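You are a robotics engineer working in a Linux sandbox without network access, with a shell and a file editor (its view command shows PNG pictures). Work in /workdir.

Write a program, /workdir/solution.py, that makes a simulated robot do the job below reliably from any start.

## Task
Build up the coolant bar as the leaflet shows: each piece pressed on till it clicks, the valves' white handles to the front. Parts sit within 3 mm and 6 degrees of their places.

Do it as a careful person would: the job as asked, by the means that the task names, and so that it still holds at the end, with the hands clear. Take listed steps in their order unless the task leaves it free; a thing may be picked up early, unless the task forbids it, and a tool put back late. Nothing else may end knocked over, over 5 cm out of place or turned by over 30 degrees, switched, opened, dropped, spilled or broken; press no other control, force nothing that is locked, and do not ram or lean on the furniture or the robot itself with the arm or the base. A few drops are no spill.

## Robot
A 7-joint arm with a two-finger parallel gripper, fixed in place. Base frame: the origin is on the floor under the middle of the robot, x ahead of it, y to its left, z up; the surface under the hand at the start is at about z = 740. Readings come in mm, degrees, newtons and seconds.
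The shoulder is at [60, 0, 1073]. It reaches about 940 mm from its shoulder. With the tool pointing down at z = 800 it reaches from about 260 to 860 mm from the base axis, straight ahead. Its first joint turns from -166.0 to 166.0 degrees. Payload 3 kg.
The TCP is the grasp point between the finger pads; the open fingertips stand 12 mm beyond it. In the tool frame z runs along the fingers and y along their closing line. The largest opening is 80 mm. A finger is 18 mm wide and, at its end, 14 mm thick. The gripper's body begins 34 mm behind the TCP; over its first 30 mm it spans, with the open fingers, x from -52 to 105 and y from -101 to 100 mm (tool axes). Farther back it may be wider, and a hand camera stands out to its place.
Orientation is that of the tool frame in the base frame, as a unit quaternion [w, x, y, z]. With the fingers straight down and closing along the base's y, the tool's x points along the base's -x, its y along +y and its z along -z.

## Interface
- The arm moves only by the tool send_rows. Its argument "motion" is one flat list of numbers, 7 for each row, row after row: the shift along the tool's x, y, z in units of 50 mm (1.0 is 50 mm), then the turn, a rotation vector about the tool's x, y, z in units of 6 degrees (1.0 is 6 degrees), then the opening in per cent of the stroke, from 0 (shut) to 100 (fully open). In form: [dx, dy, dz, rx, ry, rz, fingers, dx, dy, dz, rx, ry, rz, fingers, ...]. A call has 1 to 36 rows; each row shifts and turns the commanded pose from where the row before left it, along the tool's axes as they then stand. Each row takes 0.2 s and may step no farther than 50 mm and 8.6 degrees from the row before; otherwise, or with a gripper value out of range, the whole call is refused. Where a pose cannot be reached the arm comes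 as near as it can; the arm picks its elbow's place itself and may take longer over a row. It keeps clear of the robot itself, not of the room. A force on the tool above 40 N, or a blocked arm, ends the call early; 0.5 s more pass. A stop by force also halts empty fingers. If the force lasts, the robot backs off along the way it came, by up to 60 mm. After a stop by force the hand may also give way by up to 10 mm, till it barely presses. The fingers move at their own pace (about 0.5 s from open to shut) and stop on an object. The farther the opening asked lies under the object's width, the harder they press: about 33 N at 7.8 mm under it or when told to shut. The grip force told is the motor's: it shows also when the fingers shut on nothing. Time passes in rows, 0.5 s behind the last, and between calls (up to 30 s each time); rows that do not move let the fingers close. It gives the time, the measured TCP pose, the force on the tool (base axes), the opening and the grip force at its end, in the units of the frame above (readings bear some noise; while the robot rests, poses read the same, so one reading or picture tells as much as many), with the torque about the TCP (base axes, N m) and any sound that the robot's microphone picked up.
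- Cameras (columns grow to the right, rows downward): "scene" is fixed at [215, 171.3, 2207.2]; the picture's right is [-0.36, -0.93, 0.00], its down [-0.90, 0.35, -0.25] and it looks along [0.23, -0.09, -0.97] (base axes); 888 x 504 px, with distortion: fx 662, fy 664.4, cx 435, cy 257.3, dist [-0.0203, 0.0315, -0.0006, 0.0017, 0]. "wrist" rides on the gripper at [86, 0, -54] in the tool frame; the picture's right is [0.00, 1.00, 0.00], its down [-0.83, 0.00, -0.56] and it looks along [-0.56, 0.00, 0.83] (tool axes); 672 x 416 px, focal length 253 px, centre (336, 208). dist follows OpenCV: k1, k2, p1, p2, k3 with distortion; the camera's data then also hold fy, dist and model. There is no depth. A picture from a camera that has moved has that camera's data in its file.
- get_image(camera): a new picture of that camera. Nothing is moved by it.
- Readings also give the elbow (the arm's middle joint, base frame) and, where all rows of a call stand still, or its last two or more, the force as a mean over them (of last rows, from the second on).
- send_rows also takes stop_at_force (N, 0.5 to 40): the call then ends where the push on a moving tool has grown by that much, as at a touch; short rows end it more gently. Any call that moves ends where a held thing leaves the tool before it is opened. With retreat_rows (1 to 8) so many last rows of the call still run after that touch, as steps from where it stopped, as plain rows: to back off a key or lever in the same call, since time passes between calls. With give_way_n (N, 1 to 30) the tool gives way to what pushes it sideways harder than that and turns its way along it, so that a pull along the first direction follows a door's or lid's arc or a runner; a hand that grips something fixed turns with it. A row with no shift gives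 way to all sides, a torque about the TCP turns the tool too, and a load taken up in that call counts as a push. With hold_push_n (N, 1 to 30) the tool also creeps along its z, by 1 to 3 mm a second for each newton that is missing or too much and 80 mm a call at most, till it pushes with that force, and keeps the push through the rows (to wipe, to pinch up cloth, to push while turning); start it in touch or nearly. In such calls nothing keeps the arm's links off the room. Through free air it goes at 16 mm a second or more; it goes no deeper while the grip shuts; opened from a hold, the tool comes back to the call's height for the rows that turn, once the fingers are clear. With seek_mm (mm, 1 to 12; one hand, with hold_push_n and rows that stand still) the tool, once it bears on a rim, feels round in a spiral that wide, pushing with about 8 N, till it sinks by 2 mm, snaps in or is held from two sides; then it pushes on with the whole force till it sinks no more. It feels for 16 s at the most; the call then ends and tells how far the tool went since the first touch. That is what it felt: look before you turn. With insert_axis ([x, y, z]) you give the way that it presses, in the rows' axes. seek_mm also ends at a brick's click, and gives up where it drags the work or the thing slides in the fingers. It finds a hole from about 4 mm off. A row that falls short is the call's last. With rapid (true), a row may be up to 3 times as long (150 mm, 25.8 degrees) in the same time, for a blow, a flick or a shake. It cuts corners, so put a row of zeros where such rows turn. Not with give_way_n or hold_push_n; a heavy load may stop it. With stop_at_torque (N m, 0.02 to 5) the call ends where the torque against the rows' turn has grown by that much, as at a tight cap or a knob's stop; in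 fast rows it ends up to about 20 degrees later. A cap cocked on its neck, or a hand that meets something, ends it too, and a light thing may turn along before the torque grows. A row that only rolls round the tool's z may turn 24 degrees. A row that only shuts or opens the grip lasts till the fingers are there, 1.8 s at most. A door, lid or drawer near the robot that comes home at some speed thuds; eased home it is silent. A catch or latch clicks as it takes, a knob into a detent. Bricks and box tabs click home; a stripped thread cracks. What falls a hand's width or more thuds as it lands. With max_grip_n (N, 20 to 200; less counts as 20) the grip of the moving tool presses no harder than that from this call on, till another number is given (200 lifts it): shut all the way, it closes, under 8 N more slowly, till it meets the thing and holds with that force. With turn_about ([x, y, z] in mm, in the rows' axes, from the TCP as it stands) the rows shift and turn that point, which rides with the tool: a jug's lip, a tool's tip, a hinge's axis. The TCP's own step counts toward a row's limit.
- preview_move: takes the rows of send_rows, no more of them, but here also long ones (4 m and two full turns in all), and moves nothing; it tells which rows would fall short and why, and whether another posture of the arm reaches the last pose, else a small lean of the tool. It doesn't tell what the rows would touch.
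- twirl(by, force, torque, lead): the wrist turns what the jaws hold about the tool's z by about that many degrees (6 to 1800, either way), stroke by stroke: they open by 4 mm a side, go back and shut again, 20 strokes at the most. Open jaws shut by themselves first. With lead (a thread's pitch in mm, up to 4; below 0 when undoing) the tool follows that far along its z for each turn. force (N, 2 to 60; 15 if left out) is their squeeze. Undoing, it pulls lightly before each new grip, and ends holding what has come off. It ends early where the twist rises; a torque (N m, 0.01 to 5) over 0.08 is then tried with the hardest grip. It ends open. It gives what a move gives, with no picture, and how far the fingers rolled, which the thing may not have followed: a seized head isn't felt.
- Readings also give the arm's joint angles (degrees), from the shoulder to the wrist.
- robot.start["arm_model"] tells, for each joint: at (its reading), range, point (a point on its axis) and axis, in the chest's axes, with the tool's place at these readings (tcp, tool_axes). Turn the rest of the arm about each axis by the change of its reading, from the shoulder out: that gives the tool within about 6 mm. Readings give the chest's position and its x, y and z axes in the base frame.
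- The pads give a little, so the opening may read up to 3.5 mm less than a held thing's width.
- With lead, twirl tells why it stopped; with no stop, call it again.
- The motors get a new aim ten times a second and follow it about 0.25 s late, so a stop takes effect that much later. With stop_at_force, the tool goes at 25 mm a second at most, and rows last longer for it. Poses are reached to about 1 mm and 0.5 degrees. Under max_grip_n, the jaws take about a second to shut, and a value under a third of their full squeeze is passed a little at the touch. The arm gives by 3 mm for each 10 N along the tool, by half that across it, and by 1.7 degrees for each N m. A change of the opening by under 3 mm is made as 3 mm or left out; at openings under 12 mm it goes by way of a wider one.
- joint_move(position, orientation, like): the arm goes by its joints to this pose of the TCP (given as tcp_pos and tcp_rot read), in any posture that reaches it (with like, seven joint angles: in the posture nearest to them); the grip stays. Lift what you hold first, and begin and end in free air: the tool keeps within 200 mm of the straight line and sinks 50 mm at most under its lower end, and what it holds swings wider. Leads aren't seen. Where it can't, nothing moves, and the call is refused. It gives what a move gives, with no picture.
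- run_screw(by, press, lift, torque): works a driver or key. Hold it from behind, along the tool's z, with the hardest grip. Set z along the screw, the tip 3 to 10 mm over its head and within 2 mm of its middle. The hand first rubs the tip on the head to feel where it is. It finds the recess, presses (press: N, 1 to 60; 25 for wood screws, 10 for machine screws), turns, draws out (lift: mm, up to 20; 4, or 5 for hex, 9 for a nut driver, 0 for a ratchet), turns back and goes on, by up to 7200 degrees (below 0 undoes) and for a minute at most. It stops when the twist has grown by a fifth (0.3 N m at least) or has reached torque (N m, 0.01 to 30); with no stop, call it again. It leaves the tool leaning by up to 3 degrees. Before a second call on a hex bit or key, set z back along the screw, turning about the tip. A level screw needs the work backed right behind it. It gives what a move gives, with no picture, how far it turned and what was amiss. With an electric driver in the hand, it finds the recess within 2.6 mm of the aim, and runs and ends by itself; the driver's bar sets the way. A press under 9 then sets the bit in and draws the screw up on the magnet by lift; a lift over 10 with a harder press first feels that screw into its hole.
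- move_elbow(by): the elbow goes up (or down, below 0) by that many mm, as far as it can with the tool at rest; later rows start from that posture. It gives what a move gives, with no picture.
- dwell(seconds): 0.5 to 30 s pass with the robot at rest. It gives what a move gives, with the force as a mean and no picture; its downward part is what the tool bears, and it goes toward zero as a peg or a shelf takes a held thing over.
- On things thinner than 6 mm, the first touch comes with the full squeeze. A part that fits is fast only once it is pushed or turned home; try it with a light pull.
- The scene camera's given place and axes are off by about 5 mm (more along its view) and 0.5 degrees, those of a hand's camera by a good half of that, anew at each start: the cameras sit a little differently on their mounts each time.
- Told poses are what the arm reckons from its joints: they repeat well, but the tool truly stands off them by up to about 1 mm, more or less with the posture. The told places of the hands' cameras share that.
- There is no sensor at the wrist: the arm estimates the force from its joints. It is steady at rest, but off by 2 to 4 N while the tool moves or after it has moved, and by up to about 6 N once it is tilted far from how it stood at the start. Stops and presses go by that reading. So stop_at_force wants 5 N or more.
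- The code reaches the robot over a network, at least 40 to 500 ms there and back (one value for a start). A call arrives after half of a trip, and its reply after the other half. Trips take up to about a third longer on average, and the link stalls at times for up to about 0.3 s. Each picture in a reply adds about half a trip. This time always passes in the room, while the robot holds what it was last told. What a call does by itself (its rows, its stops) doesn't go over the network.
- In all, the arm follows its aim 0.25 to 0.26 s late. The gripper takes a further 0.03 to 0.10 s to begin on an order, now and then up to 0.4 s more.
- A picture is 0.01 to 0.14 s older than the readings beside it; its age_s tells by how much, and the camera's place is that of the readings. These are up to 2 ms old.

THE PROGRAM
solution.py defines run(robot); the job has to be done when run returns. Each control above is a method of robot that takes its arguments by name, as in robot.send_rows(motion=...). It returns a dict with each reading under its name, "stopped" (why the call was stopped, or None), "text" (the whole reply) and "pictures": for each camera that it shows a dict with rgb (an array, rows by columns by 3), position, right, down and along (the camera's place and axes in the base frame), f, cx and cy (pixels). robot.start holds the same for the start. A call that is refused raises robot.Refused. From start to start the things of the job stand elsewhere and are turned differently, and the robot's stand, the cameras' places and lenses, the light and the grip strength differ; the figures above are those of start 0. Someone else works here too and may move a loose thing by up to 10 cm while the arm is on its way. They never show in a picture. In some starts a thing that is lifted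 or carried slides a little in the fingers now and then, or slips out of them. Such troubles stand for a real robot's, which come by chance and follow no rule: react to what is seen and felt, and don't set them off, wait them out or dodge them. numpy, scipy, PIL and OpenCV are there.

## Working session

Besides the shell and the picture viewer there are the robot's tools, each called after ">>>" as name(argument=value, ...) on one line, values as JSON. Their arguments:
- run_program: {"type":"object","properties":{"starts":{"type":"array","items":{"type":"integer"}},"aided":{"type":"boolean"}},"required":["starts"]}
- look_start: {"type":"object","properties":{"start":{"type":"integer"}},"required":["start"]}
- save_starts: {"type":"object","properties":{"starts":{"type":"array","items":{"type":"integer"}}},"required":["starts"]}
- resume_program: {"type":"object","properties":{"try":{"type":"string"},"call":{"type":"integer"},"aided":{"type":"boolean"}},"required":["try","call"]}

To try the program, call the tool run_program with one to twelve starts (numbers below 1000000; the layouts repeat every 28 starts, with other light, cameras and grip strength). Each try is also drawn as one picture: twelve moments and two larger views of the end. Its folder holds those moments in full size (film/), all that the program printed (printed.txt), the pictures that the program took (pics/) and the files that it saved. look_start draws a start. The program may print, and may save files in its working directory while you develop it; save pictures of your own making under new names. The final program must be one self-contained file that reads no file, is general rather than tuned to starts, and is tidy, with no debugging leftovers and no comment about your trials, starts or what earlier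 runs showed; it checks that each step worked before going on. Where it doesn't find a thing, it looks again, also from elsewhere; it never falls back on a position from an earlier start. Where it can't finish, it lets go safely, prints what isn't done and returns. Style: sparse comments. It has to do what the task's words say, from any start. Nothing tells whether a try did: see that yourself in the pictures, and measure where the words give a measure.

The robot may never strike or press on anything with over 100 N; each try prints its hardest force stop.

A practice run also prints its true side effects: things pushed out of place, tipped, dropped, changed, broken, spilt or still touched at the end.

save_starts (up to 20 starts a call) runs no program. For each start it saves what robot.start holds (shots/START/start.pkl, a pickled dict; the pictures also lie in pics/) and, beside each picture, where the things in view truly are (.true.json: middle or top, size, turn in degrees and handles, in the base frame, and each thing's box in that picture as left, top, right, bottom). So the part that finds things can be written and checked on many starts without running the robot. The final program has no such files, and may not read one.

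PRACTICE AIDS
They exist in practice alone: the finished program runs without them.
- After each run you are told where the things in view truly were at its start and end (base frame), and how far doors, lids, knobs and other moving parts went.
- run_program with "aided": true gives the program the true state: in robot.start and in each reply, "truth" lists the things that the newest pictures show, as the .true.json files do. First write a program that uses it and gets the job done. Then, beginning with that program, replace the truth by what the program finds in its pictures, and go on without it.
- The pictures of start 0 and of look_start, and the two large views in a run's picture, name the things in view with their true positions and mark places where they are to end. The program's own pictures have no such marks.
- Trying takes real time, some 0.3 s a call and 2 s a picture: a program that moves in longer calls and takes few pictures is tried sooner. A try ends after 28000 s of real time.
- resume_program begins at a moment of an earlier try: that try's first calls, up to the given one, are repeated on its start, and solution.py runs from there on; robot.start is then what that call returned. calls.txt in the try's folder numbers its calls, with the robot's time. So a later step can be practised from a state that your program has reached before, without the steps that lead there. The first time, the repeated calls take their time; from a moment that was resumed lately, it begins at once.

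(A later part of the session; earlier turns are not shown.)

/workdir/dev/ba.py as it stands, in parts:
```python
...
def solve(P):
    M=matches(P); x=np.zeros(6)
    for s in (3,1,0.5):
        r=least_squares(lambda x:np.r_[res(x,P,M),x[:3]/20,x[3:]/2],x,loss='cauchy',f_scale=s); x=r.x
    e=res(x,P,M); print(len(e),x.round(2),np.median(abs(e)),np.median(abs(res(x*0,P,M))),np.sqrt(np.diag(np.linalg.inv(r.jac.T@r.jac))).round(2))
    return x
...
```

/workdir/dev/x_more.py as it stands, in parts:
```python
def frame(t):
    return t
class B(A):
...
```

>>> run_program(starts=[0], aided=true)

```text
start 0: the program ran to its end; ended at 230 s after 207 calls; force stops 0; side effects: none; picture: runs/007_start0/film.png
truly, at the start (base frame, mm): blanking cap middle [696.0, 179.0, 752.0], turned -42.0 degrees; red valve middle [638.0, 367.0, 781.0], turned -77.0 degrees; green valve middle [480.0, 258.0, 750.0], turned 73.0 degrees; yellow valve middle [655.0, 291.0, 781.0], turned -65.0 degrees; long jointed pipe middle [705.0, -330.0, 823.0], turned -82.0 degrees; short jointed pipe middle [797.0, -378.0, 753.0], turned -61.0 degrees; medium jointed pipe middle [632.0, 31.0, 789.0], turned 129.0 degrees; jet nozzle middle [730.0, 2.0, 749.0], turned 16.0 degrees; fan nozzle middle [562.0, -346.0, 750.0], turned 105.0 degrees; rose nozzle middle [690.0, -174.0, 759.0], turned 39.0 degrees; pipe board middle [666.0, -335.0, 751.0], turned -82.0 degrees
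truly, at the end (base frame, mm): blanking cap middle [696.0, 179.0, 752.0], turned -42.0 degrees; red valve middle [587.0, 97.0, 819.0], turned -89.0 degrees; green valve middle [480.0, 258.0, 750.0], turned 73.0 degrees; yellow valve middle [574.0, -98.0, 813.0], turned -90.0 degrees; long jointed pipe middle [594.0, 98.0, 906.0], turned -81.0 degrees; short jointed pipe middle [797.0, -378.0, 753.0], turned -61.0 degrees; medium jointed pipe middle [668.0, -188.0, 753.0], turned -49.0 degrees; jet nozzle middle [730.0, 2.0, 749.0], turned 16.0 degrees; fan nozzle middle [562.0, -346.0, 750.0], turned 105.0 degrees; rose nozzle middle [791.0, -66.0, 756.0], turned 96.0 degrees; valve board middle [615.0, 323.0, 751.0], turned -77.0 degrees
0.06] 32.5 []
   [-0.4  0.2 -1.8] [1.9, 0.5, 5.9] [0.07, -0.12, 0.16] 32.3 []
   [-0.1  0.2 -4.6] [1.5, 0.9, 6.4] [0.03, -0.12, 0.19] 32.3 []
   [-0.2  0.2 -7. ] [0.9, 1.4, 4.9] [-0.02, -0.2, 0.2] 32.3 []
   [-0.1 -0.1 -9.3] [1.9, 1.2, 5.7] [0.02, -0.2, 0.18] 32.3 []
   [  0.3   0.  -11.1] [2.6, 0.7, 6.1] [0.03, -0.06, 0.17] 32.3 []
   [  0.6  -0.5 -11.6] [1.9, 0.4, 7.5] [-0.03, -0.29, 0.21] 32.3 []
   [ -0.2  -0.4 -14.5] [2.0, 1.6, 8.0] [-0.02, -0.13, 0.21] 32.3 []
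   [  0.    0.  -16.5] [2.1, 0.7, 7.0] [-0.1, -0.2, 0.14] 32.3 []
   [ -0.1   0.5 -18.9] [2.0, 0.3, 5.5] [-0.01, -0.03, 0.19] 32.3 []
   [ -0.6  -0.3 -21.5] [2.5, 1.2, 5.8] [-0.11, -0.16, 0.11] 32.3 []
   [  0.    0.3 -23.6] [2.7, -0.2, 5.8] [0.06, -0.1, 0.1] 32.3 []
   [  0.3  -0.4 -25.3] [2.1, 0.6, 4.8] [-0.01, -0.21, 0.24] 32.3 []
   [ -0.5   0.6 -28.3] [1.3, 1.3, 4.6] [-0.06, -0.26, 0.19] 32.3 []
   [ -0.2  -0.2 -30.5] [2.8, 0.9, 4.3] [-0.14, -0.12, 0.16] 32.3 []
   [ -0.5   0.5 -32.4] [2.1, 1.1, 4.4] [-0.2, -0.14, 0.26] 32.5 []
   [ -0.3  -0.4 -34.5] [1.6, 0.9, 4.2] [-0.09, -0.1, 0.1] 32.5 []
   [  0.7   0.2 -36.2] [1.2, 0.4, 4.2] [0.03, -0.22, 0.12] 32.5 []
   [  0.1   0.4 -38.4] [2.8, 1.8, 4.8] [-0.14, -0.13, 0.11] 32.5 []
  settled [0.4 0.  0.7]
  unloaded [-0.3, 1.5, -0.5]
grip 44.5 0.0 [-0.5, 1.5, -0.3]
go [595.4 -99.  947. ] err [-1.   1.2 -5.1] [-0.11  0.    0.23] stopped None F [0.2, 0.6, 0.1] w 44.5 [] t 218.2
time: 218.2
tcp_pos: [594.4, -97.8, 941.9]
tcp_rot: [0.0, 0.002, 1.0, 0.001]
force: [0.2, 0.6, 0.1]
ft_torque: [0.04, 0.01, 0.06]
width: 44.5
grasp_force: 0.1
joint angles: [-5.7, 9.2, -4.8, 127.5, 1.3, 43.4, -11.1]
elbow: [189.9, -20.1, 1372.1]
joints allow a turn about the tool's z of: [130.0, -200.0]
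chest position: [-0.0, -0.1, 1073.0]
chest axes: [[1.0, 0.0, -0.0001], [0.0, 1.0, 0.0], [0.0001, 0.0, 1.0]]
   TRUTH rose nozzle_done yellow valve [574.0, -98.0, 813.0] yaw -90.0 tilt 32
   TRUTH rose nozzle_done medium jointed pipe [668.0, -188.0, 753.0] yaw -49.0 tilt 90
   TRUTH rose nozzle_done rose nozzle [791.0, -66.0, 756.0] yaw 96.0 tilt 82
go [ 594.4  -97.8 1090. ] err [ 0.1  0.  -0.5] [0. 0. 0.] stopped None F [-0.8, 0.1, 0.4] w 44.5 [] t 220.6
go [ 400  200 1090] err [-0.4 -2.  -0.4] [0. 0. 0.] stopped None F [0.3, 1.8, 0.1] w 44.5 [] t 223.8
go [514.2 252.  839.7] err [-1.2 -1.7 -0. ] [ 0.2  -0.09 -0.3 ] stopped None F [-1.2, 2.8, 0.0] w 44.5 [] t 226.6
go [ 400  200 1090] err [-0.2 -1.3 -0.7] [ 0.11  0.34 -0.34] stopped None F [-1.3, -0.1, 0.4] w 44.5 [] t 229.6
```

```bash
cd /workdir; grep -v "^go" $(ls -d runs/* | tail -1)/printed.txt | cut -c1-200
```

```text
  settled [0.2 0.2 0.5]
   TRUTH red valve_pre red valve [638.0, 367.0, 781.0] yaw -77.0 tilt 0
grip 21.8 33.1 [0.1, -0.2, -0.3]
   TRUTH red valve_grip red valve [637.0, 368.0, 781.0] yaw -77.0 tilt 1
   TRUTH red valve_lift red valve [636.0, 369.0, 916.0] yaw -77.0 tilt 1
  settled [-0.5  0.5 -0.5]
   TRUTH red valve_above red valve [591.0, 90.0, 837.0] yaw -20.0 tilt 1
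   [0.3 0.4 7.2] [0.9, 1.1, 3.0] [-0.22, -0.1, 0.18] 21.8 []
   [0.8 0.2 6.5] [2.8, 0.1, 4.4] [-0.22, -0.11, 0.3] 21.8 []
   [0.7 0.  5.2] [3.0, 1.8, 6.4] [-0.07, -0.04, 0.17] 21.8 []
   [0.6 0.  5. ] [4.1, 1.2, 8.8] [-0.12, -0.06, 0.19] 21.8 []
   [0.5 0.2 4.4] [2.7, 1.1, 13.2] [-0.12, -0.04, 0.17] 21.8 []
   [0.6 0.2 3.5] [4.2, 0.5, 14.4] [-0.22, -0.08, 0.14] 21.8 []
   [0.5 0.1 2.8] [3.0, 2.2, 18.9] [-0.23, -0.15, 0.1] 21.8 []
   [0.5 0.1 2.4] [1.6, 1.8, 21.4] [-0.15, -0.16, 0.11] 21.8 []
   [ 0.4  0.  -0.8] [4.9, 1.2, 18.6] [-0.1, -0.14, 0.12] 21.8 ['heard: snap']
dict_keys(['stopped', 'text', 'time', 'tcp_pos', 'tcp_rot', 'force', 'ft_torque', 'width', 'grasp_force', 'joint angles', 'elbow', "joints allow a turn about the tool's z of", 'chest position', 'chest
  settled [ 0.2 -0.1  0. ]
  unloaded [12.6, 2.4, -1.9]
   TRUTH snap red valve [592.0, 90.0, 819.0] yaw -20.0 tilt 1
[0.01, -0.3, 0.15]
[-0.03, -0.12, 0.21]
[0.03, -0.18, 0.19]
[-0.11, -0.26, 0.29]
[0.02, -0.04, 0.18]
[-0.07, -0.17, 0.15]
[-0.03, -0.12, 0.29]
  settled [-0.8 -0.1  0.1]
   TRUTH twisted red valve [585.0, 97.0, 819.0] yaw -90.0 tilt 4
grip 44.0 0.1 [-0.1, 0.3, -0.3]
   TRUTH red valve_done red valve [585.0, 97.0, 819.0] yaw -90.0 tilt 4
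  settled [-0.3  0.4  0.8]
   TRUTH yellow valve_pre yellow valve [655.0, 292.0, 781.0] yaw -65.0 tilt 0
grip 21.8 33.2 [-0.8, 0.8, 0.6]
   TRUTH yellow valve_grip yellow valve [655.0, 292.0, 781.0] yaw -65.0 tilt 0
   TRUTH yellow valve_lift yellow valve [654.0, 293.0, 914.0] yaw -65.0 tilt 0
  settled [-0.3 -0.2 -0.2]
   TRUTH yellow valve_above yellow valve [586.0, -98.0, 837.0] yaw -90.0 tilt 0
   [0.1 0.1 6.7] [-1.0, 0.4, 2.1] [-0.05, 0.01, 0.05] 21.8 []
   [ 0.2 -0.1  6. ] [-1.3, 1.1, 4.4] [-0.08, 0.04, 0.06] 21.8 []
  settled [ 0.2 -0.1  0. ]
  unloaded [-1.1, 1.3, 4.1]
grip 44.0 0.1 [-0.1, 0.2, 0.8]
   TRUTH loose yellow valve [582.0, -97.0, 825.0] yaw -90.0 tilt 11
grip 22.0 33.3 [-0.2, -0.1, 0.8]
   TRUTH again yellow valve [582.0, -97.0, 825.0] yaw -90.0 tilt 11
   [0.1 0.4 4.5] [-0.3, 0.9, 4.3] [0.01, 0.15, 0.13] 22.0 []
   [0.2 0.3 3.8] [-1.2, 0.8, 6.8] [0.02, 0.19, 0.11] 22.0 []
   [0.3 0.2 3.4] [-1.9, 2.8, 10.5] [0.09, 0.24, 0.12] 22.0 []
   [0.3 0.  2.2] [-3.1, 3.3, 13.5] [0.02, 0.26, 0.13] 22.0 []
   [0.2 0.1 1.8] [-0.9, 2.6, 15.8] [0.03, 0.32, 0.14] 22.0 []
   [0.4 0.1 1.4] [-2.7, 2.2, 19.2] [0.12, 0.31, 0.18] 22.0 []
   [ 0.7  0.1 -1.3] [-3.9, 2.5, 18.8] [0.11, 0.12, 0.12] 22.0 ['heard: snap']
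dict_keys(['stopped', 'text', 'time', 'tcp_pos', 'tcp_rot', 'force', 'ft_torque', 'width', 'grasp_force', 'joint angles', 'elbow', "joints allow a turn about the tool's z of", 'chest position', 'chest
  settled [0.6 0.1 0.1]
  unloaded [3.2, 0.5, 4.7]
grip 44.0 0.1 [-1.5, 0.1, 1.4]
   TRUTH yellow valve_done yellow valve [583.0, -97.0, 818.0] yaw -90.0 tilt 10
  settled [ 0.4 -0.4  0.5]
   TRUTH medium jointed pipe_pre medium jointed pipe [632.0, 31.0, 789.0] yaw 129.0 tilt 0
grip 24.6 33.1 [-0.8, 1.0, 0.1]
   TRUTH medium jointed pipe_grip medium jointed pipe [632.0, 31.0, 789.0] yaw 129.0 tilt 0
   TRUTH medium jointed pipe_lift medium jointed pipe [631.0, 32.0, 956.0] yaw 129.0 tilt 0
  settled [ 0.   0.  -0.3]
   TRUTH medium jointed pipe_above medium jointed pipe [595.0, -98.0, 903.0] yaw 129.0 tilt 0
   [ 1.1  0.  12. ] [-0.3, 0.6, 15.4] [0.0, 0.13, 0.14] 24.9 []
   [ 0.3  0.5 10.1] [1.4, -0.5, 12.4] [0.1, 0.25, 0.19] 24.9 []
   [-0.3  0.5  4.1] [0.3, -0.2, 7.6] [0.03, 0.13, 0.07] 24.8 []
   [-1.9 -0.2 -1.5] [-2.0, 0.7, 1.7] [0.01, 0.07, 0.21] 24.8 []
   [-0.9 -0.5 -2.1] [-2.5, -0.1, 6.0] [0.12, 0.01, 0.24] 24.8 []
   [ 0.5  0.  -2.1] [-2.7, 0.6, 8.1] [0.02, 0.11, 0.18] 24.8 []
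   [ 1.   0.  -2.2] [-2.2, 0.3, 11.5] [0.01, 0.1, 0.18] 24.8 []
   [ 1.2  0.  -2.3] [-1.1, -0.2, 13.5] [-0.01, 0.09, 0.18] 24.8 []
   [ 1.  -0.2 -2.5] [0.5, 1.0, 17.3] [-0.01, 0.19, 0.2] 24.8 []
   [ 1.  -0.3 -2.8] [0.1, 0.6, 20.7] [-0.03, 0.21, 0.28] 24.8 []
   [ 0.8  0.  -3.6] [0.7, 0.5, 24.9] [-0.22, 0.17, 0.19] 24.8 []
   [ 0.5  0.  -4. ] [1.4, 0.5, 28.0] [-0.11, 0.07, 0.13] 24.8 []
   [ 0.9  0.2 -4.7] [2.4, 0.4, 29.8] [-0.1, 0.12, 0.15] 24.8 []
   [ 1.1 -0.1 -5.6] [2.5, 0.5, 31.8] [0.12, 0.14, -0.09] 24.6 []
   [ 0.6  0.1 -7.6] [4.5, 0.4, 32.7] [-0.07, 0.23, -0.07] 24.6 []
  settled [-0.3 -0.1  0.1]
  unloaded [-2.3, 0.7, 7.7]
grip 43.8 0.2 [-1.6, 2.1, 0.6]
   TRUTH medium jointed pipe_done yellow valve [575.0, -98.0, 813.0] yaw -90.0 tilt 32
   TRUTH medium jointed pipe_done medium jointed pipe [589.0, -98.0, 882.0] yaw 122.0 tilt 22
  settled [-0.2  0.1  0.8]
   TRUTH long jointed pipe_pre long jointed pipe [705.0, -330.0, 823.0] yaw -82.0 tilt 0
grip 24.9 33.2 [0.1, 1.3, -1.2]
   TRUTH long jointed pipe_grip long jointed pipe [705.0, -330.0, 823.0] yaw -82.0 tilt 0
   TRUTH long jointed pipe_lift long jointed pipe [705.0, -329.0, 1043.0] yaw -82.0 tilt 0
  settled [ 0.1 -0.2 -0.1]
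   TRUTH long jointed pipe_above long jointed pipe [595.0, 97.0, 924.0] yaw -82.0 tilt 0
   [-0.4  0.2  4.3] [-0.1, 1.3, 0.6] [-0.05, -0.03, 0.09] 24.8 []
   [-0.7  0.2  3.1] [-0.4, 1.2, 3.6] [-0.06, -0.01, 0.11] 24.8 []
   [-0.1  0.3  2.4] [-0.3, 1.2, 5.7] [-0.09, 0.02, 0.13] 24.8 []
   [0.5 0.2 1.3] [-1.5, 1.6, 6.9] [-0.22, 0.02, 0.15] 24.8 []
   [0.9 0.4 1.1] [-0.5, 1.8, 10.5] [-0.27, -0.02, 0.15] 24.8 []
   [ 0.8 -0.2  1. ] [0.0, 1.8, 13.7] [-0.11, -0.07, 0.16] 24.8 []
   [ 0.6 -0.1  0.8] [0.4, 0.7, 18.1] [0.03, -0.16, 0.15] 24.8 []
   [ 0.6  0.4 -0.2] [0.3, 0.3, 18.8] [0.01, -0.1, 0.15] 24.8 ['heard: snap']
dict_keys(['stopped', 'text', 'time', 'tcp_pos', 'tcp_rot', 'force', 'ft_torque', 'width', 'grasp_force', 'joint angles', 'elbow', "joints allow a turn about the tool's z of", 'chest position', 'chest
  settled [-0.1  0.1  0. ]
  unloaded [-1.3, 0.8, 6.7]
grip 43.8 0.0 [-0.1, 1.2, 0.2]
   TRUTH long jointed pipe_done red valve [587.0, 97.0, 819.0] yaw -89.0 tilt 0
   TRUTH long jointed pipe_done long jointed pipe [594.0, 98.0, 906.0] yaw -81.0 tilt 0
  settled [ 0.2 -0.2  0.8]
   TRUTH rose nozzle_pre rose nozzle [690.0, -174.0, 759.0] yaw 39.0 tilt 0
grip 32.3 32.9 [-0.4, -0.1, -0.8]
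   TRUTH rose nozzle_grip rose nozzle [690.0, -174.0, 759.0] yaw 39.0 tilt 0
   TRUTH rose nozzle_lift rose nozzle [691.0, -172.0, 1073.0] yaw 39.0 tilt 0
  settled [ 0.6  0.3 -0.6]
   TRUTH rose nozzle_above rose nozzle [595.0, -97.0, 958.0] yaw 99.0 tilt 0
   [ 1.6 -0.1  7.7] [2.0, 1.3, 9.6] [-0.09, -0.05, 0.08] 32.3 []
   [-0.2  0.   4.9] [1.9, 0.7, 6.9] [-0.11, -0.11, 0.15] 32.5 []
   [0.1 0.3 2.5] [1.9, 0.5, 6.5] [-0.08, -0.12, 0.05] 32.3 []
   [-0.3 -0.2  0.8] [1.4, 1.0, 6.9] [-0.02, -0.12, 0.06] 32.5 []
   [-0.4  0.2 -1.8] [1.9, 0.5, 5.9] [0.07, -0.12, 0.16] 32.3 []
   [-0.1  0.2 -4.6] [1.5, 0.9, 6.4] [0.03, -0.12, 0.19] 32.3 []
   [-0.2  0.2 -7. ] [0.9, 1.4, 4.9] [-0.02, -0.2, 0.2] 32.3 []
   [-0.1 -0.1 -9.3] [1.9, 1.2, 5.7] [0.02, -0.2, 0.18] 32.3 []
   [  0.3   0.  -11.1] [2.6, 0.7, 6.1] [0.03, -0.06, 0.17] 32.3 []
   [  0.6  -0.5 -11.6] [1.9, 0.4, 7.5] [-0.03, -0.29, 0.21] 32.3 []
   [ -0.2  -0.4 -14.5] [2.0, 1.6, 8.0] [-0.02, -0.13, 0.21] 32.3 []
   [  0.    0.  -16.5] [2.1, 0.7, 7.0] [-0.1, -0.2, 0.14] 32.3 []
   [ -0.1   0.5 -18.9] [2.0, 0.3, 5.5] [-0.01, -0.03, 0.19] 32.3 []
   [ -0.6  -0.3 -21.5] [2.5, 1.2, 5.8] [-0.11, -0.16, 0.11] 32.3 []
   [  0.    0.3 -23.6] [2.7, -0.2, 5.8] [0.06, -0.1, 0.1] 32.3 []
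   [  0.3  -0.4 -25.3] [2.1, 0.6, 4.8] [-0.01, -0.21, 0.24] 32.3 []
   [ -0.5   0.6 -28.3] [1.3, 1.3, 4.6] [-0.06, -0.26, 0.19] 32.3 []
   [ -0.2  -0.2 -30.5] [2.8, 0.9, 4.3] [-0.14, -0.12, 0.16] 32.3 []
   [ -0.5   0.5 -32.4] [2.1, 1.1, 4.4] [-0.2, -0.14, 0.26] 32.5 []
   [ -0.3  -0.4 -34.5] [1.6, 0.9, 4.2] [-0.09, -0.1, 0.1] 32.5 []
   [  0.7   0.2 -36.2] [1.2, 0.4, 4.2] [0.03, -0.22, 0.12] 32.5 []
   [  0.1   0.4 -38.4] [2.8, 1.8, 4.8] [-0.14, -0.13, 0.11] 32.5 []
  settled [0.4 0.  0.7]
  unloaded [-0.3, 1.5, -0.5]
grip 44.5 0.0 [-0.5, 1.5, -0.3]
time: 218.2
tcp_pos: [594.4, -97.8, 941.9]
tcp_rot: [0.0, 0.002, 1.0, 0.001]
force: [0.2, 0.6, 0.1]
ft_torque: [0.04, 0.01, 0.06]
width: 44.5
grasp_force: 0.1
joint angles: [-5.7, 9.2, -4.8, 127.5, 1.3, 43.4, -11.1]
elbow: [189.9, -20.1, 1372.1]
joints allow a turn about the tool's z of: [130.0, -200.0]
chest position: [-0.0, -0.1, 1073.0]
chest axes: [[1.0, 0.0, -0.0001], [0.0, 1.0, 0.0], [0.0001, 0.0, 1.0]]
   TRUTH rose nozzle_done yellow valve [574.0, -98.0, 813.0] yaw -90.0 tilt 32
   TRUTH rose nozzle_done medium jointed pipe [668.0, -188.0, 753.0] yaw -49.0 tilt 90
   TRUTH rose nozzle_done rose nozzle [791.0, -66.0, 756.0] yaw 96.0 tilt 82
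```

```bash
cd /workdir; python3 - <<'EOF'
import pickle,cv2,numpy as np
def L(r): return {s['name']:list(s['pictures'].values())[0] for s in pickle.load(open(r+'/shots.pkl','rb'))}
A=L('runs/004_start0');B=L('runs/007_start0');C=L('runs/003_start0')
def crop(p,x0,y0,w,h,z):
    im=p['rgb'][::-1,::-1,::-1][y0:y0+h,x0:x0+w]; im=(255*(im/255.)**.7).astype(np.uint8)
    return cv2.resize(im,None,fx=z,fy=z,interpolation=cv2.INTER_CUBIC)
ims=[crop(p,250,0,160,280,3) for p in (A['blanking cap_pre'],A['blanking cap_above'],B['red valve_pre'],B['yellow valve_above'],B['red valve_above'],B['medium jointed pipe_lift'],B['long jointed pipe_above'],B['rose nozzle_lift'])]
cv2.imwrite('v/m.png',np.vstack([np.hstack(ims[:4]),np.hstack(ims[4:])]))
EOF
```

```text
(no output)
```

View /workdir/v/m.png

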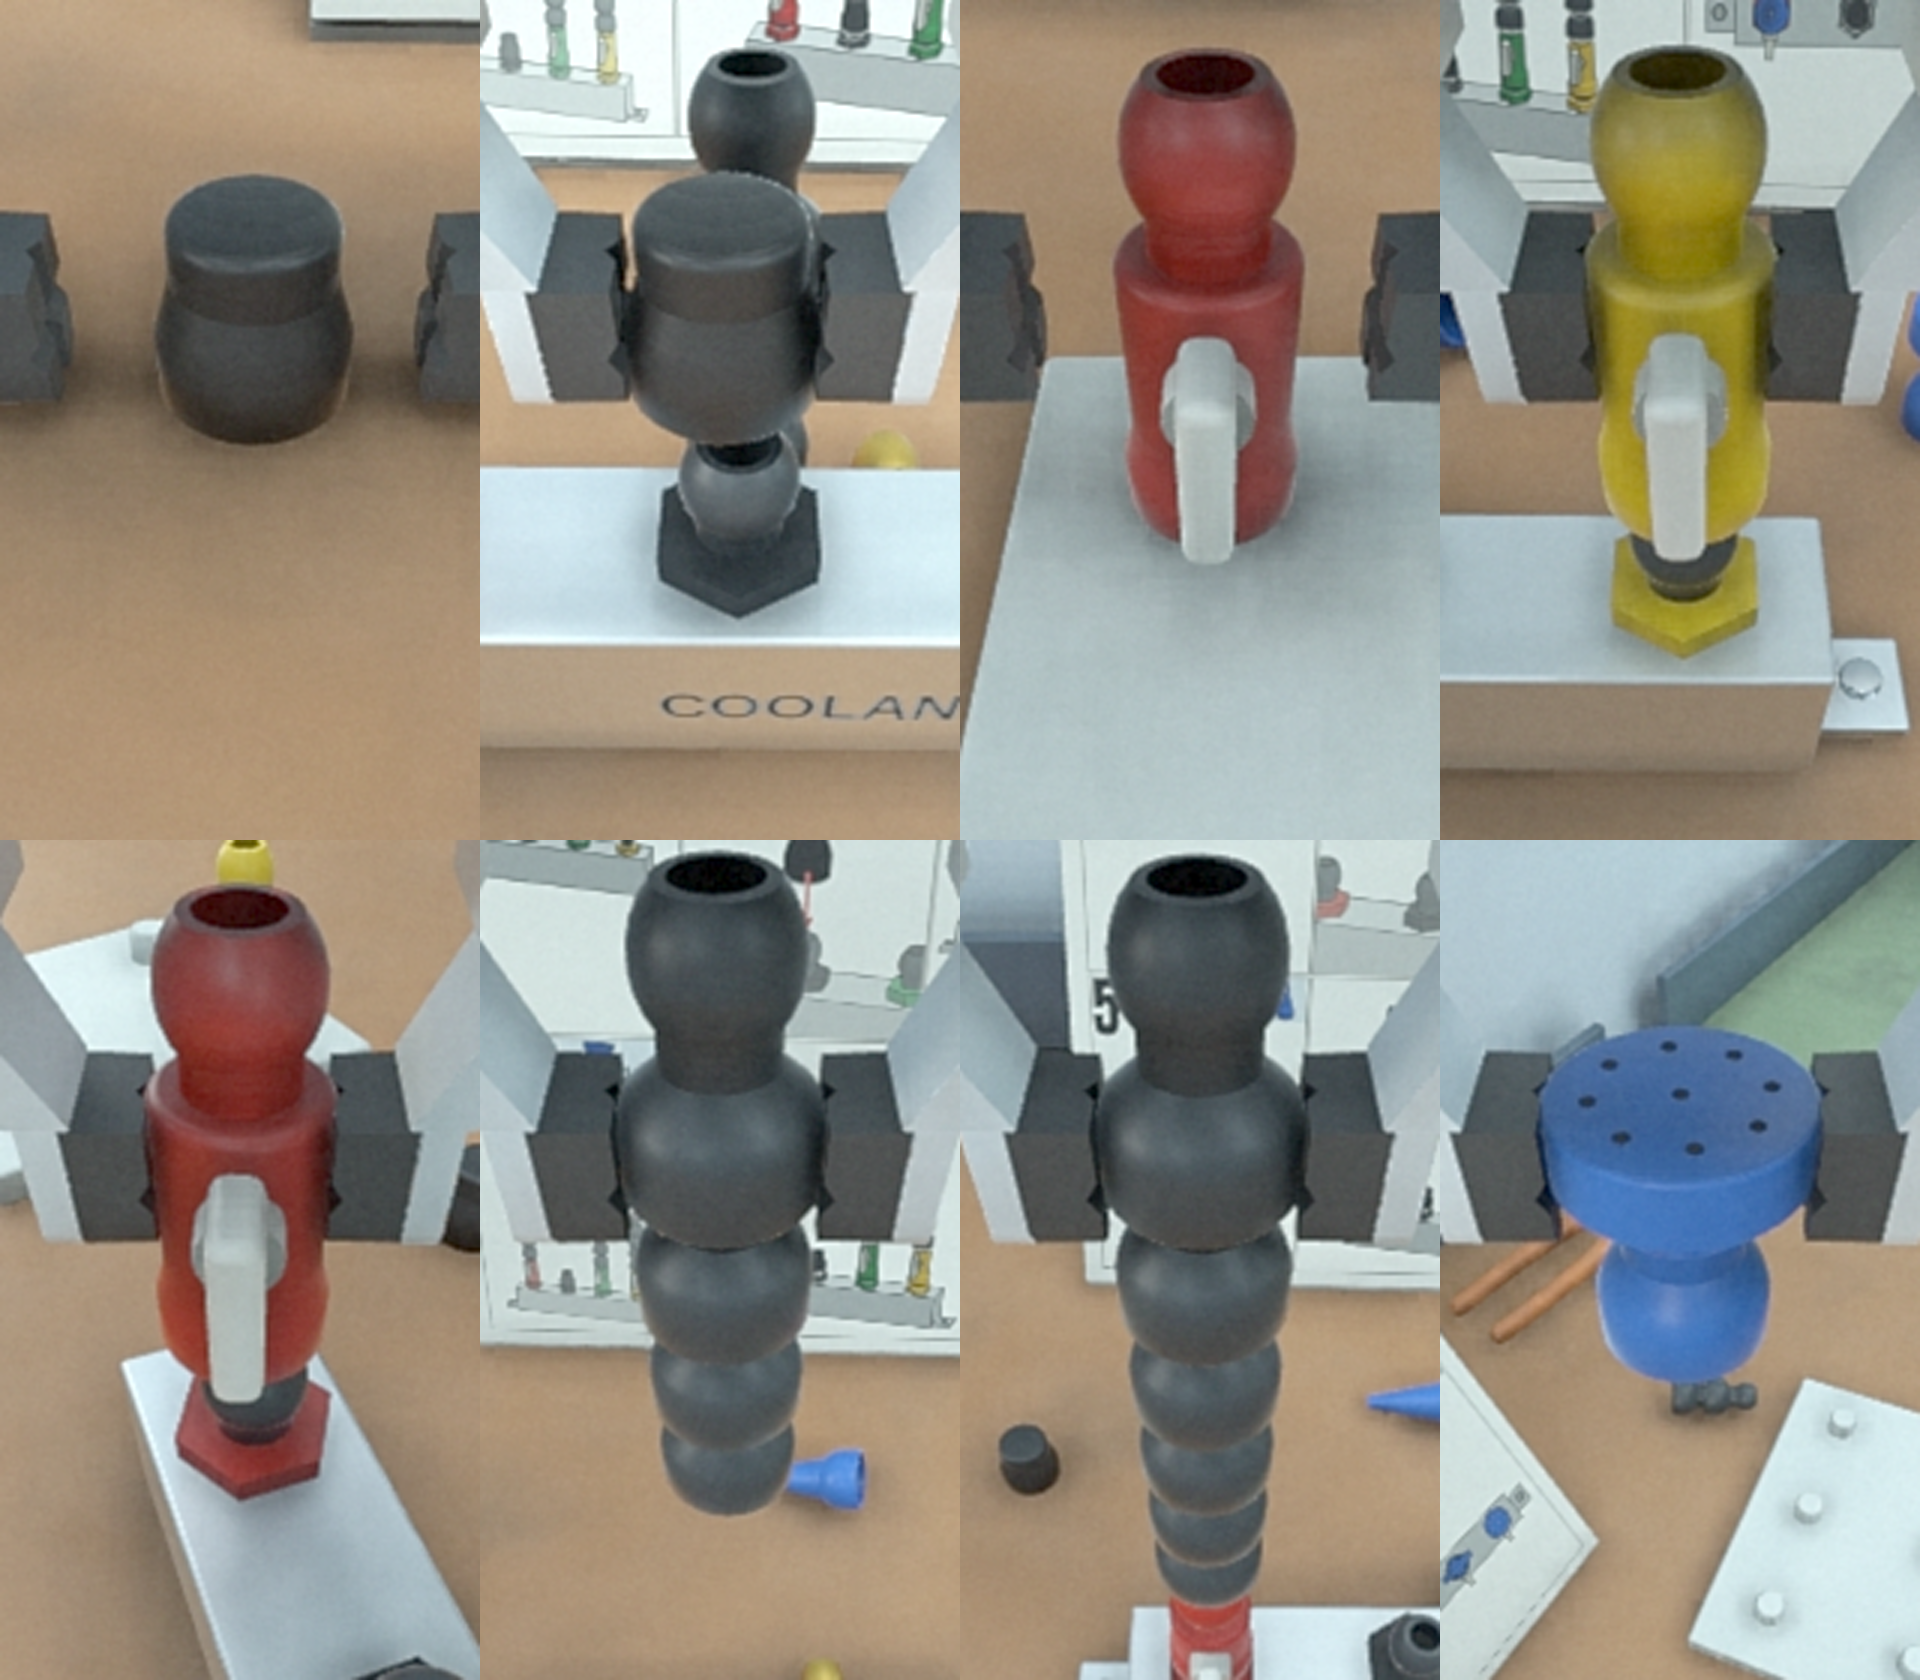

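```bash
mkdir -p /workdir/src; cd /workdir; cat > src/a_base.py <<'EOF'
"""Builds up the coolant bar: cap, valves, pipes and nozzles, in the leaflet's order.

Lengths are in mm and angles in degrees. A pose is a 4 x 4 matrix in the base frame.
"""
import itertools

import cv2
import numpy as np
from scipy import ndimage
from scipy.spatial.transform import Rotation

BENCH = 740.0
EX, EY, EZ = np.eye(3)


class Trouble(Exception):
    """A step did not work out."""


# ---------------------------------------------------------------- geometry

def unit(v):
    v = np.asarray(v, float)
    return v / np.maximum(np.linalg.norm(v, axis=-1, keepdims=True), 1e-12)


def turn(axis, degrees):
    angle = np.radians(np.asarray(degrees, float))
    return Rotation.from_rotvec(unit(axis) * angle[..., None]).as_matrix()


def pose(R=np.eye(3), p=(0, 0, 0)):
    R, p = np.asarray(R, float), np.asarray(p, float)
    T = np.zeros(np.broadcast_shapes(R.shape[:-2], p.shape[:-1]) + (4, 4))
    T[..., :3, :3], T[..., :3, 3], T[..., 3, 3] = R, p, 1
    return T


def inverse(T):
    R = np.swapaxes(T[..., :3, :3], -1, -2)
    return pose(R, -(R @ T[..., :3, 3:])[..., 0])


def apply(T, points):
    points = np.asarray(points, float)
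    if points.ndim == 1:
        return T[..., :3, :3] @ points + T[..., :3, 3]
    return points @ np.swapaxes(T[..., :3, :3], -1, -2) + T[..., None, :3, 3]


def shifted(T, by):
    return pose(T[..., :3, :3], T[..., :3, 3] + by)


def turned(T, R, about):
    return pose(R, about - R @ about) @ T


def twist(x):
    """Pose from a shift and a rotation vector in degrees."""
    return pose(Rotation.from_rotvec(x[3:], degrees=True).as_matrix(), x[:3])


def rotvec(R):
    return Rotation.from_matrix(R).as_rotvec(degrees=True)


def apart(A, B):
    """Distance and angle between two poses."""
    return np.linalg.norm(A[:3, 3] - B[:3, 3]), np.linalg.norm(rotvec(A[:3, :3].T @ B[:3, :3]))


def angle(a, b):
    return np.degrees(np.arccos(np.clip((unit(a) * unit(b)).sum(-1), -1, 1)))


def heading(v):
    return np.degrees(np.arctan2(v[..., 1], v[..., 0]))


def level(degrees):
    a = np.radians(np.asarray(degrees, float))
    return np.stack([np.cos(a), np.sin(a), 0 * a], -1)


def wrap(degrees):
    return (degrees + 180) % 360 - 180


def swing(a, b):
    """The smallest rotation that takes direction a to direction b."""
    return turn(np.cross(a, b) + 1e-9 * EX, angle(a, b))


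def line(A, B, mm, degrees=6):
    """Poses from A (left out) to B, in even steps."""
    shift, rot = apart(A, B)
    t = np.linspace(0, 1, int(max(1, np.ceil(shift / mm), np.ceil(rot / degrees))) + 1)[1:, None]
    steps = Rotation.from_rotvec(t * rotvec(A[:3, :3].T @ B[:3, :3]), degrees=True).as_matrix()
    return pose(A[:3, :3] @ steps, A[:3, 3] + t * (B[:3, 3] - A[:3, 3]))


def corners(x, y, z):
    return np.array(list(itertools.product(x, y, z)), float)


# ---------------------------------------------------------------- kinematics

SHOULDER = np.array([60.0, 0.0, 1073.0])
JOINT_LOW = np.array([-164.0, -99, -164, 6, -164, -33, -209])
JOINT_HIGH = np.array([164.0, 99, 164, 174, 164, 179, 119])
JOINT_SIGN = np.array([1, 1, 1, -1, 1, -1, 1])
JOINT_ZERO = np.array([0, 0, 0, 0, 0, 180, 45])
LINKS = [(0, 0, 0), (0, -90, 0), (0, 90, 316), (82.5, 90, 0), (-82.5, -90, 384), (0, 90, 0), (88, 90, 0)]
TOOL = pose(turn(EZ, 135), (0, 0, 207))


def link_frames(q):
    """Frames of the seven links, then of the tool, for joint readings q."""
    theta = np.radians(np.asarray(q, float) * JOINT_SIGN + JOINT_ZERO)
    T, frames = pose(p=SHOULDER), []
    for i, (a, alpha, d) in enumerate(LINKS):
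        c, s = np.cos(theta[..., i]), np.sin(theta[..., i])
        ca, sa = np.cos(np.radians(alpha)), np.sin(np.radians(alpha))
        step = np.zeros(c.shape + (4, 4))
        step[..., 0, 0], step[..., 0, 1] = c, -s
        step[..., 1, 0], step[..., 1, 1], step[..., 1, 2] = s * ca, c * ca, -sa
        step[..., 2, 0], step[..., 2, 1], step[..., 2, 2] = s * sa, c * sa, ca
        step[..., :, 3] = a, -sa * d, ca * d, 1
        T = T @ step
        frames.append(T)
    return frames + [T @ TOOL]


def tool_pose(q):
    return link_frames(q)[-1]


def joint_room(q):
    return np.minimum(q - JOINT_LOW, JOINT_HIGH - q).min(-1)


def postures(T):
    """Joint readings that reach tool pose T, sampled along the last joint."""
    T7 = T @ inverse(TOOL)
    q7 = np.radians(np.tile(np.arange(-160, 161, 2.0), 2))
    branch = np.repeat([1, -1], len(q7) // 2)
    x6 = np.cos(q7)[:, None] * T7[:3, 0] - np.sin(q7)[:, None] * T7[:3, 1]
    y6 = -T7[:3, 2]
    back = SHOULDER - (T7[:3, 3] - 88 * x6)
    upper, fore = np.hypot(316, 82.5), np.hypot(384, 82.5)
    with np.errstate(invalid="ignore"):
        q4 = np.arccos((upper ** 2 + fore ** 2 - (back ** 2).sum(1)) / (2 * upper * fore))
        q4 += np.arctan2(384, 82.5) + np.arctan2(316, 82.5) - 2 * np.pi
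        across = 82.5 - 82.5 * np.cos(q4) - 316 * np.sin(q4)
        along = 82.5 * np.sin(q4) - 316 * np.cos(q4) - 384
        bx, by = (back * x6).sum(1), back @ y6
        q6 = np.arctan2(bx, by) + branch * np.arccos(along / np.hypot(bx, by))
    z5 = np.sin(q6)[:, None] * x6 + np.cos(q6)[:, None] * y6
    x5 = np.cos(q6)[:, None] * x6 - np.sin(q6)[:, None] * y6
    y5 = np.cross(z5, x5)
    q5 = np.arctan2(-(back * y5).sum(1) / across, (back * x5).sum(1) / across)
    x4 = np.cos(q5)[:, None] * x5 - np.sin(q5)[:, None] * y5
    x3 = np.cos(q4)[:, None] * x4 - np.sin(q4)[:, None] * z5
    z3 = np.sin(q4)[:, None] * x4 + np.cos(q4)[:, None] * z5
    y3 = np.cross(z3, x3)
    found = []
    for s in (1, -1):
        q1, q2 = np.arctan2(s * z3[:, 1], s * z3[:, 0]), s * np.arccos(np.clip(z3[:, 2], -1, 1))
        q3 = np.arctan2(s * y3[:, 2], -s * x3[:, 2])
        found.append((np.degrees(np.c_[q1, q2, q3, q4, q5, q6, q7]) - JOINT_ZERO) * JOINT_SIGN)
    q = np.concatenate(found)
    q[:, 5] = wrap(q[:, 5])
    q = q[np.isfinite(q).all(1)]
    return q[joint_room(q) > 0]


def follow(q, path):
    """Joint readings along a path of tool poses, or None where the arm would fall short."""
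    track = []
    for T in path:
        before = q
        for _ in range(8):
            frames = link_frames(q)
            tool = frames[-1]
            miss = np.r_[(T - tool)[:3, 3] / 300, np.radians(rotvec(T[:3, :3] @ tool[:3, :3].T))]
            if np.abs(miss).max() < 1e-3:
                break
            axes = np.array([F[:3, 2] for F in frames[:7]]) * JOINT_SIGN[:, None]
            arms = tool[:3, 3] - np.array([F[:3, 3] for F in frames[:7]])
            J = np.c_[np.cross(axes, arms) / 300, axes].T
            q = q + np.degrees(J.T @ np.linalg.solve(J @ J.T + 2e-4 * np.eye(6), miss))
        else:
            return None
        if joint_room(q) < 3 or q[3] < 36 or np.abs(q - before).max() > 25:
            return None
        track.append(q)
    return np.array(track)
EOF
cat > dev/t_kin.py <<'EOF'
exec(open('src/a_base.py').read())
import pickle,time
for i in range(18):
    d=pickle.load(open(f'shots/{i}/start.pkl','rb'))
    q=np.array(d['arm_model']['at']); T=tool_pose(q); r=d['tcp_rot']
    M=pose(Rotation.from_quat(r[1:]+r[:1]).as_matrix(),d['tcp_pos'])
    t=time.time();Q=postures(T);dt=time.time()-t
    print(i,(T-M)[:3,3].round(2),np.round(apart(T,M),2),(link_frames(q)[3][:3,3]-d['elbow']).round(1),len(Q),np.abs(Q-q).max(1).min().round(1),np.abs(tool_pose(Q)-T).max().round(6),round(dt,4))
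EOF
python3 dev/t_kin.py
cat > dev/colstat.py <<'EOF'
import pickle,json,cv2,numpy as np
import matplotlib; matplotlib.use('Agg'); import matplotlib.pyplot as plt
EOF
python3 -c "import matplotlib; print(matplotlib.__version__)"; python3 -c "import numba"; which gcc; free -g
```

```text
0 [0.01 0.25 0.14] [0.28 0.07] [-0.1  0.   0.6] 100 1.9 0.0 0.0036
1 [-0.18  0.06 -0.23] [0.3  0.02] [0.2 0.2 0.5] 108 0.5 0.0 0.0017
2 [ 0.17  0.1  -0.28] [0.34 0.02] [ 0.2  0.5 -0.4] 63 2.1 0.0 0.0019
3 [-0.02  0.14  0.13] [0.2  0.04] [-0.2  0.4 -0.2] 97 36.5 0.0 0.0041
4 [-0.02 -0.07 -0.26] [0.27 0.03] [ 0.  -0.3  0.2] 99 2.2 0.0 0.0017
5 [-0.03  0.07 -0.15] [0.17 0.04] [ 0.6 -0.4 -0.3] 110 0.0 0.0 0.0015
6 [ 0.31  0.11 -0.04] [0.33 0.03] [ 0.1  0.3 -0.4] 57 38.9 0.0 0.0021
7 [-0.13 -0.02 -0.  ] [0.13 0.07] [-0.  -0.3  0.2] 52 1.8 0.0 0.0019
8 [-0.03 -0.01 -0.05] [0.05 0.06] [ 0.6  0.  -0.2] 99 57.7 0.0 0.0049
9 [ 0.15  0.1  -0.11] [0.21 0.05] [ 0.4 -0.3 -0.3] 97 1.1 0.0 0.0018
10 [ 0.02  0.18 -0.08] [0.19 0.03] [ 0.4 -0.1  0.1] 88 3.7 0.0 0.0024
11 [-0.02  0.14 -0.01] [0.14 0.08] [-0.5 -0.4  0.4] 74 3.6 0.0 0.0018
12 [0.01 0.22 0.08] [0.24 0.01] [ 0.5  0.  -0.1] 78 1.3 0.0 0.0016
13 [-0.27  0.13 -0.04] [0.31 0.06] [-0.3 -0.  -0.3] 100 2.1 0.0 0.001
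14 [-0.13 -0.04  0.03] [0.13 0.02] [-0.4 -0.5  0.1] 107 0.6 0.0 0.0011
15 [ 0.02 -0.33 -0.07] [0.34 0.03] [-0.4  0.4  0.1] 102 5.2 0.0 0.0021
16 [-0.07 -0.26 -0.06] [0.27 0.06] [-0.4  0.6 -0.5] 101 2.6 0.0 0.0011
17 [-0.1   0.37 -0.02] [0.38 0.02] [0.2 0.2 0.4] 102 0.6 0.0 0.0011
               total        used        free      shared  buff/cache   available
Mem:               3           0           3           0           0           3
Swap:              0           0           0Traceback (most recent call last):
  File "<string>", line 1, in <module>
    import matplotlib; print(matplotlib.__version__)
    ^^^^^^^^^^^^^^^^^
ModuleNotFoundError: No module named 'matplotlib'
Traceback (most recent call last):
  File "<string>", line 1, in <module>
    import numba
ModuleNotFoundError: No module named 'numba'
which: no gcc in (/usr/local/sbin:/usr/local/bin:/usr/sbin:/usr/bin:/sbin:/bin)
```

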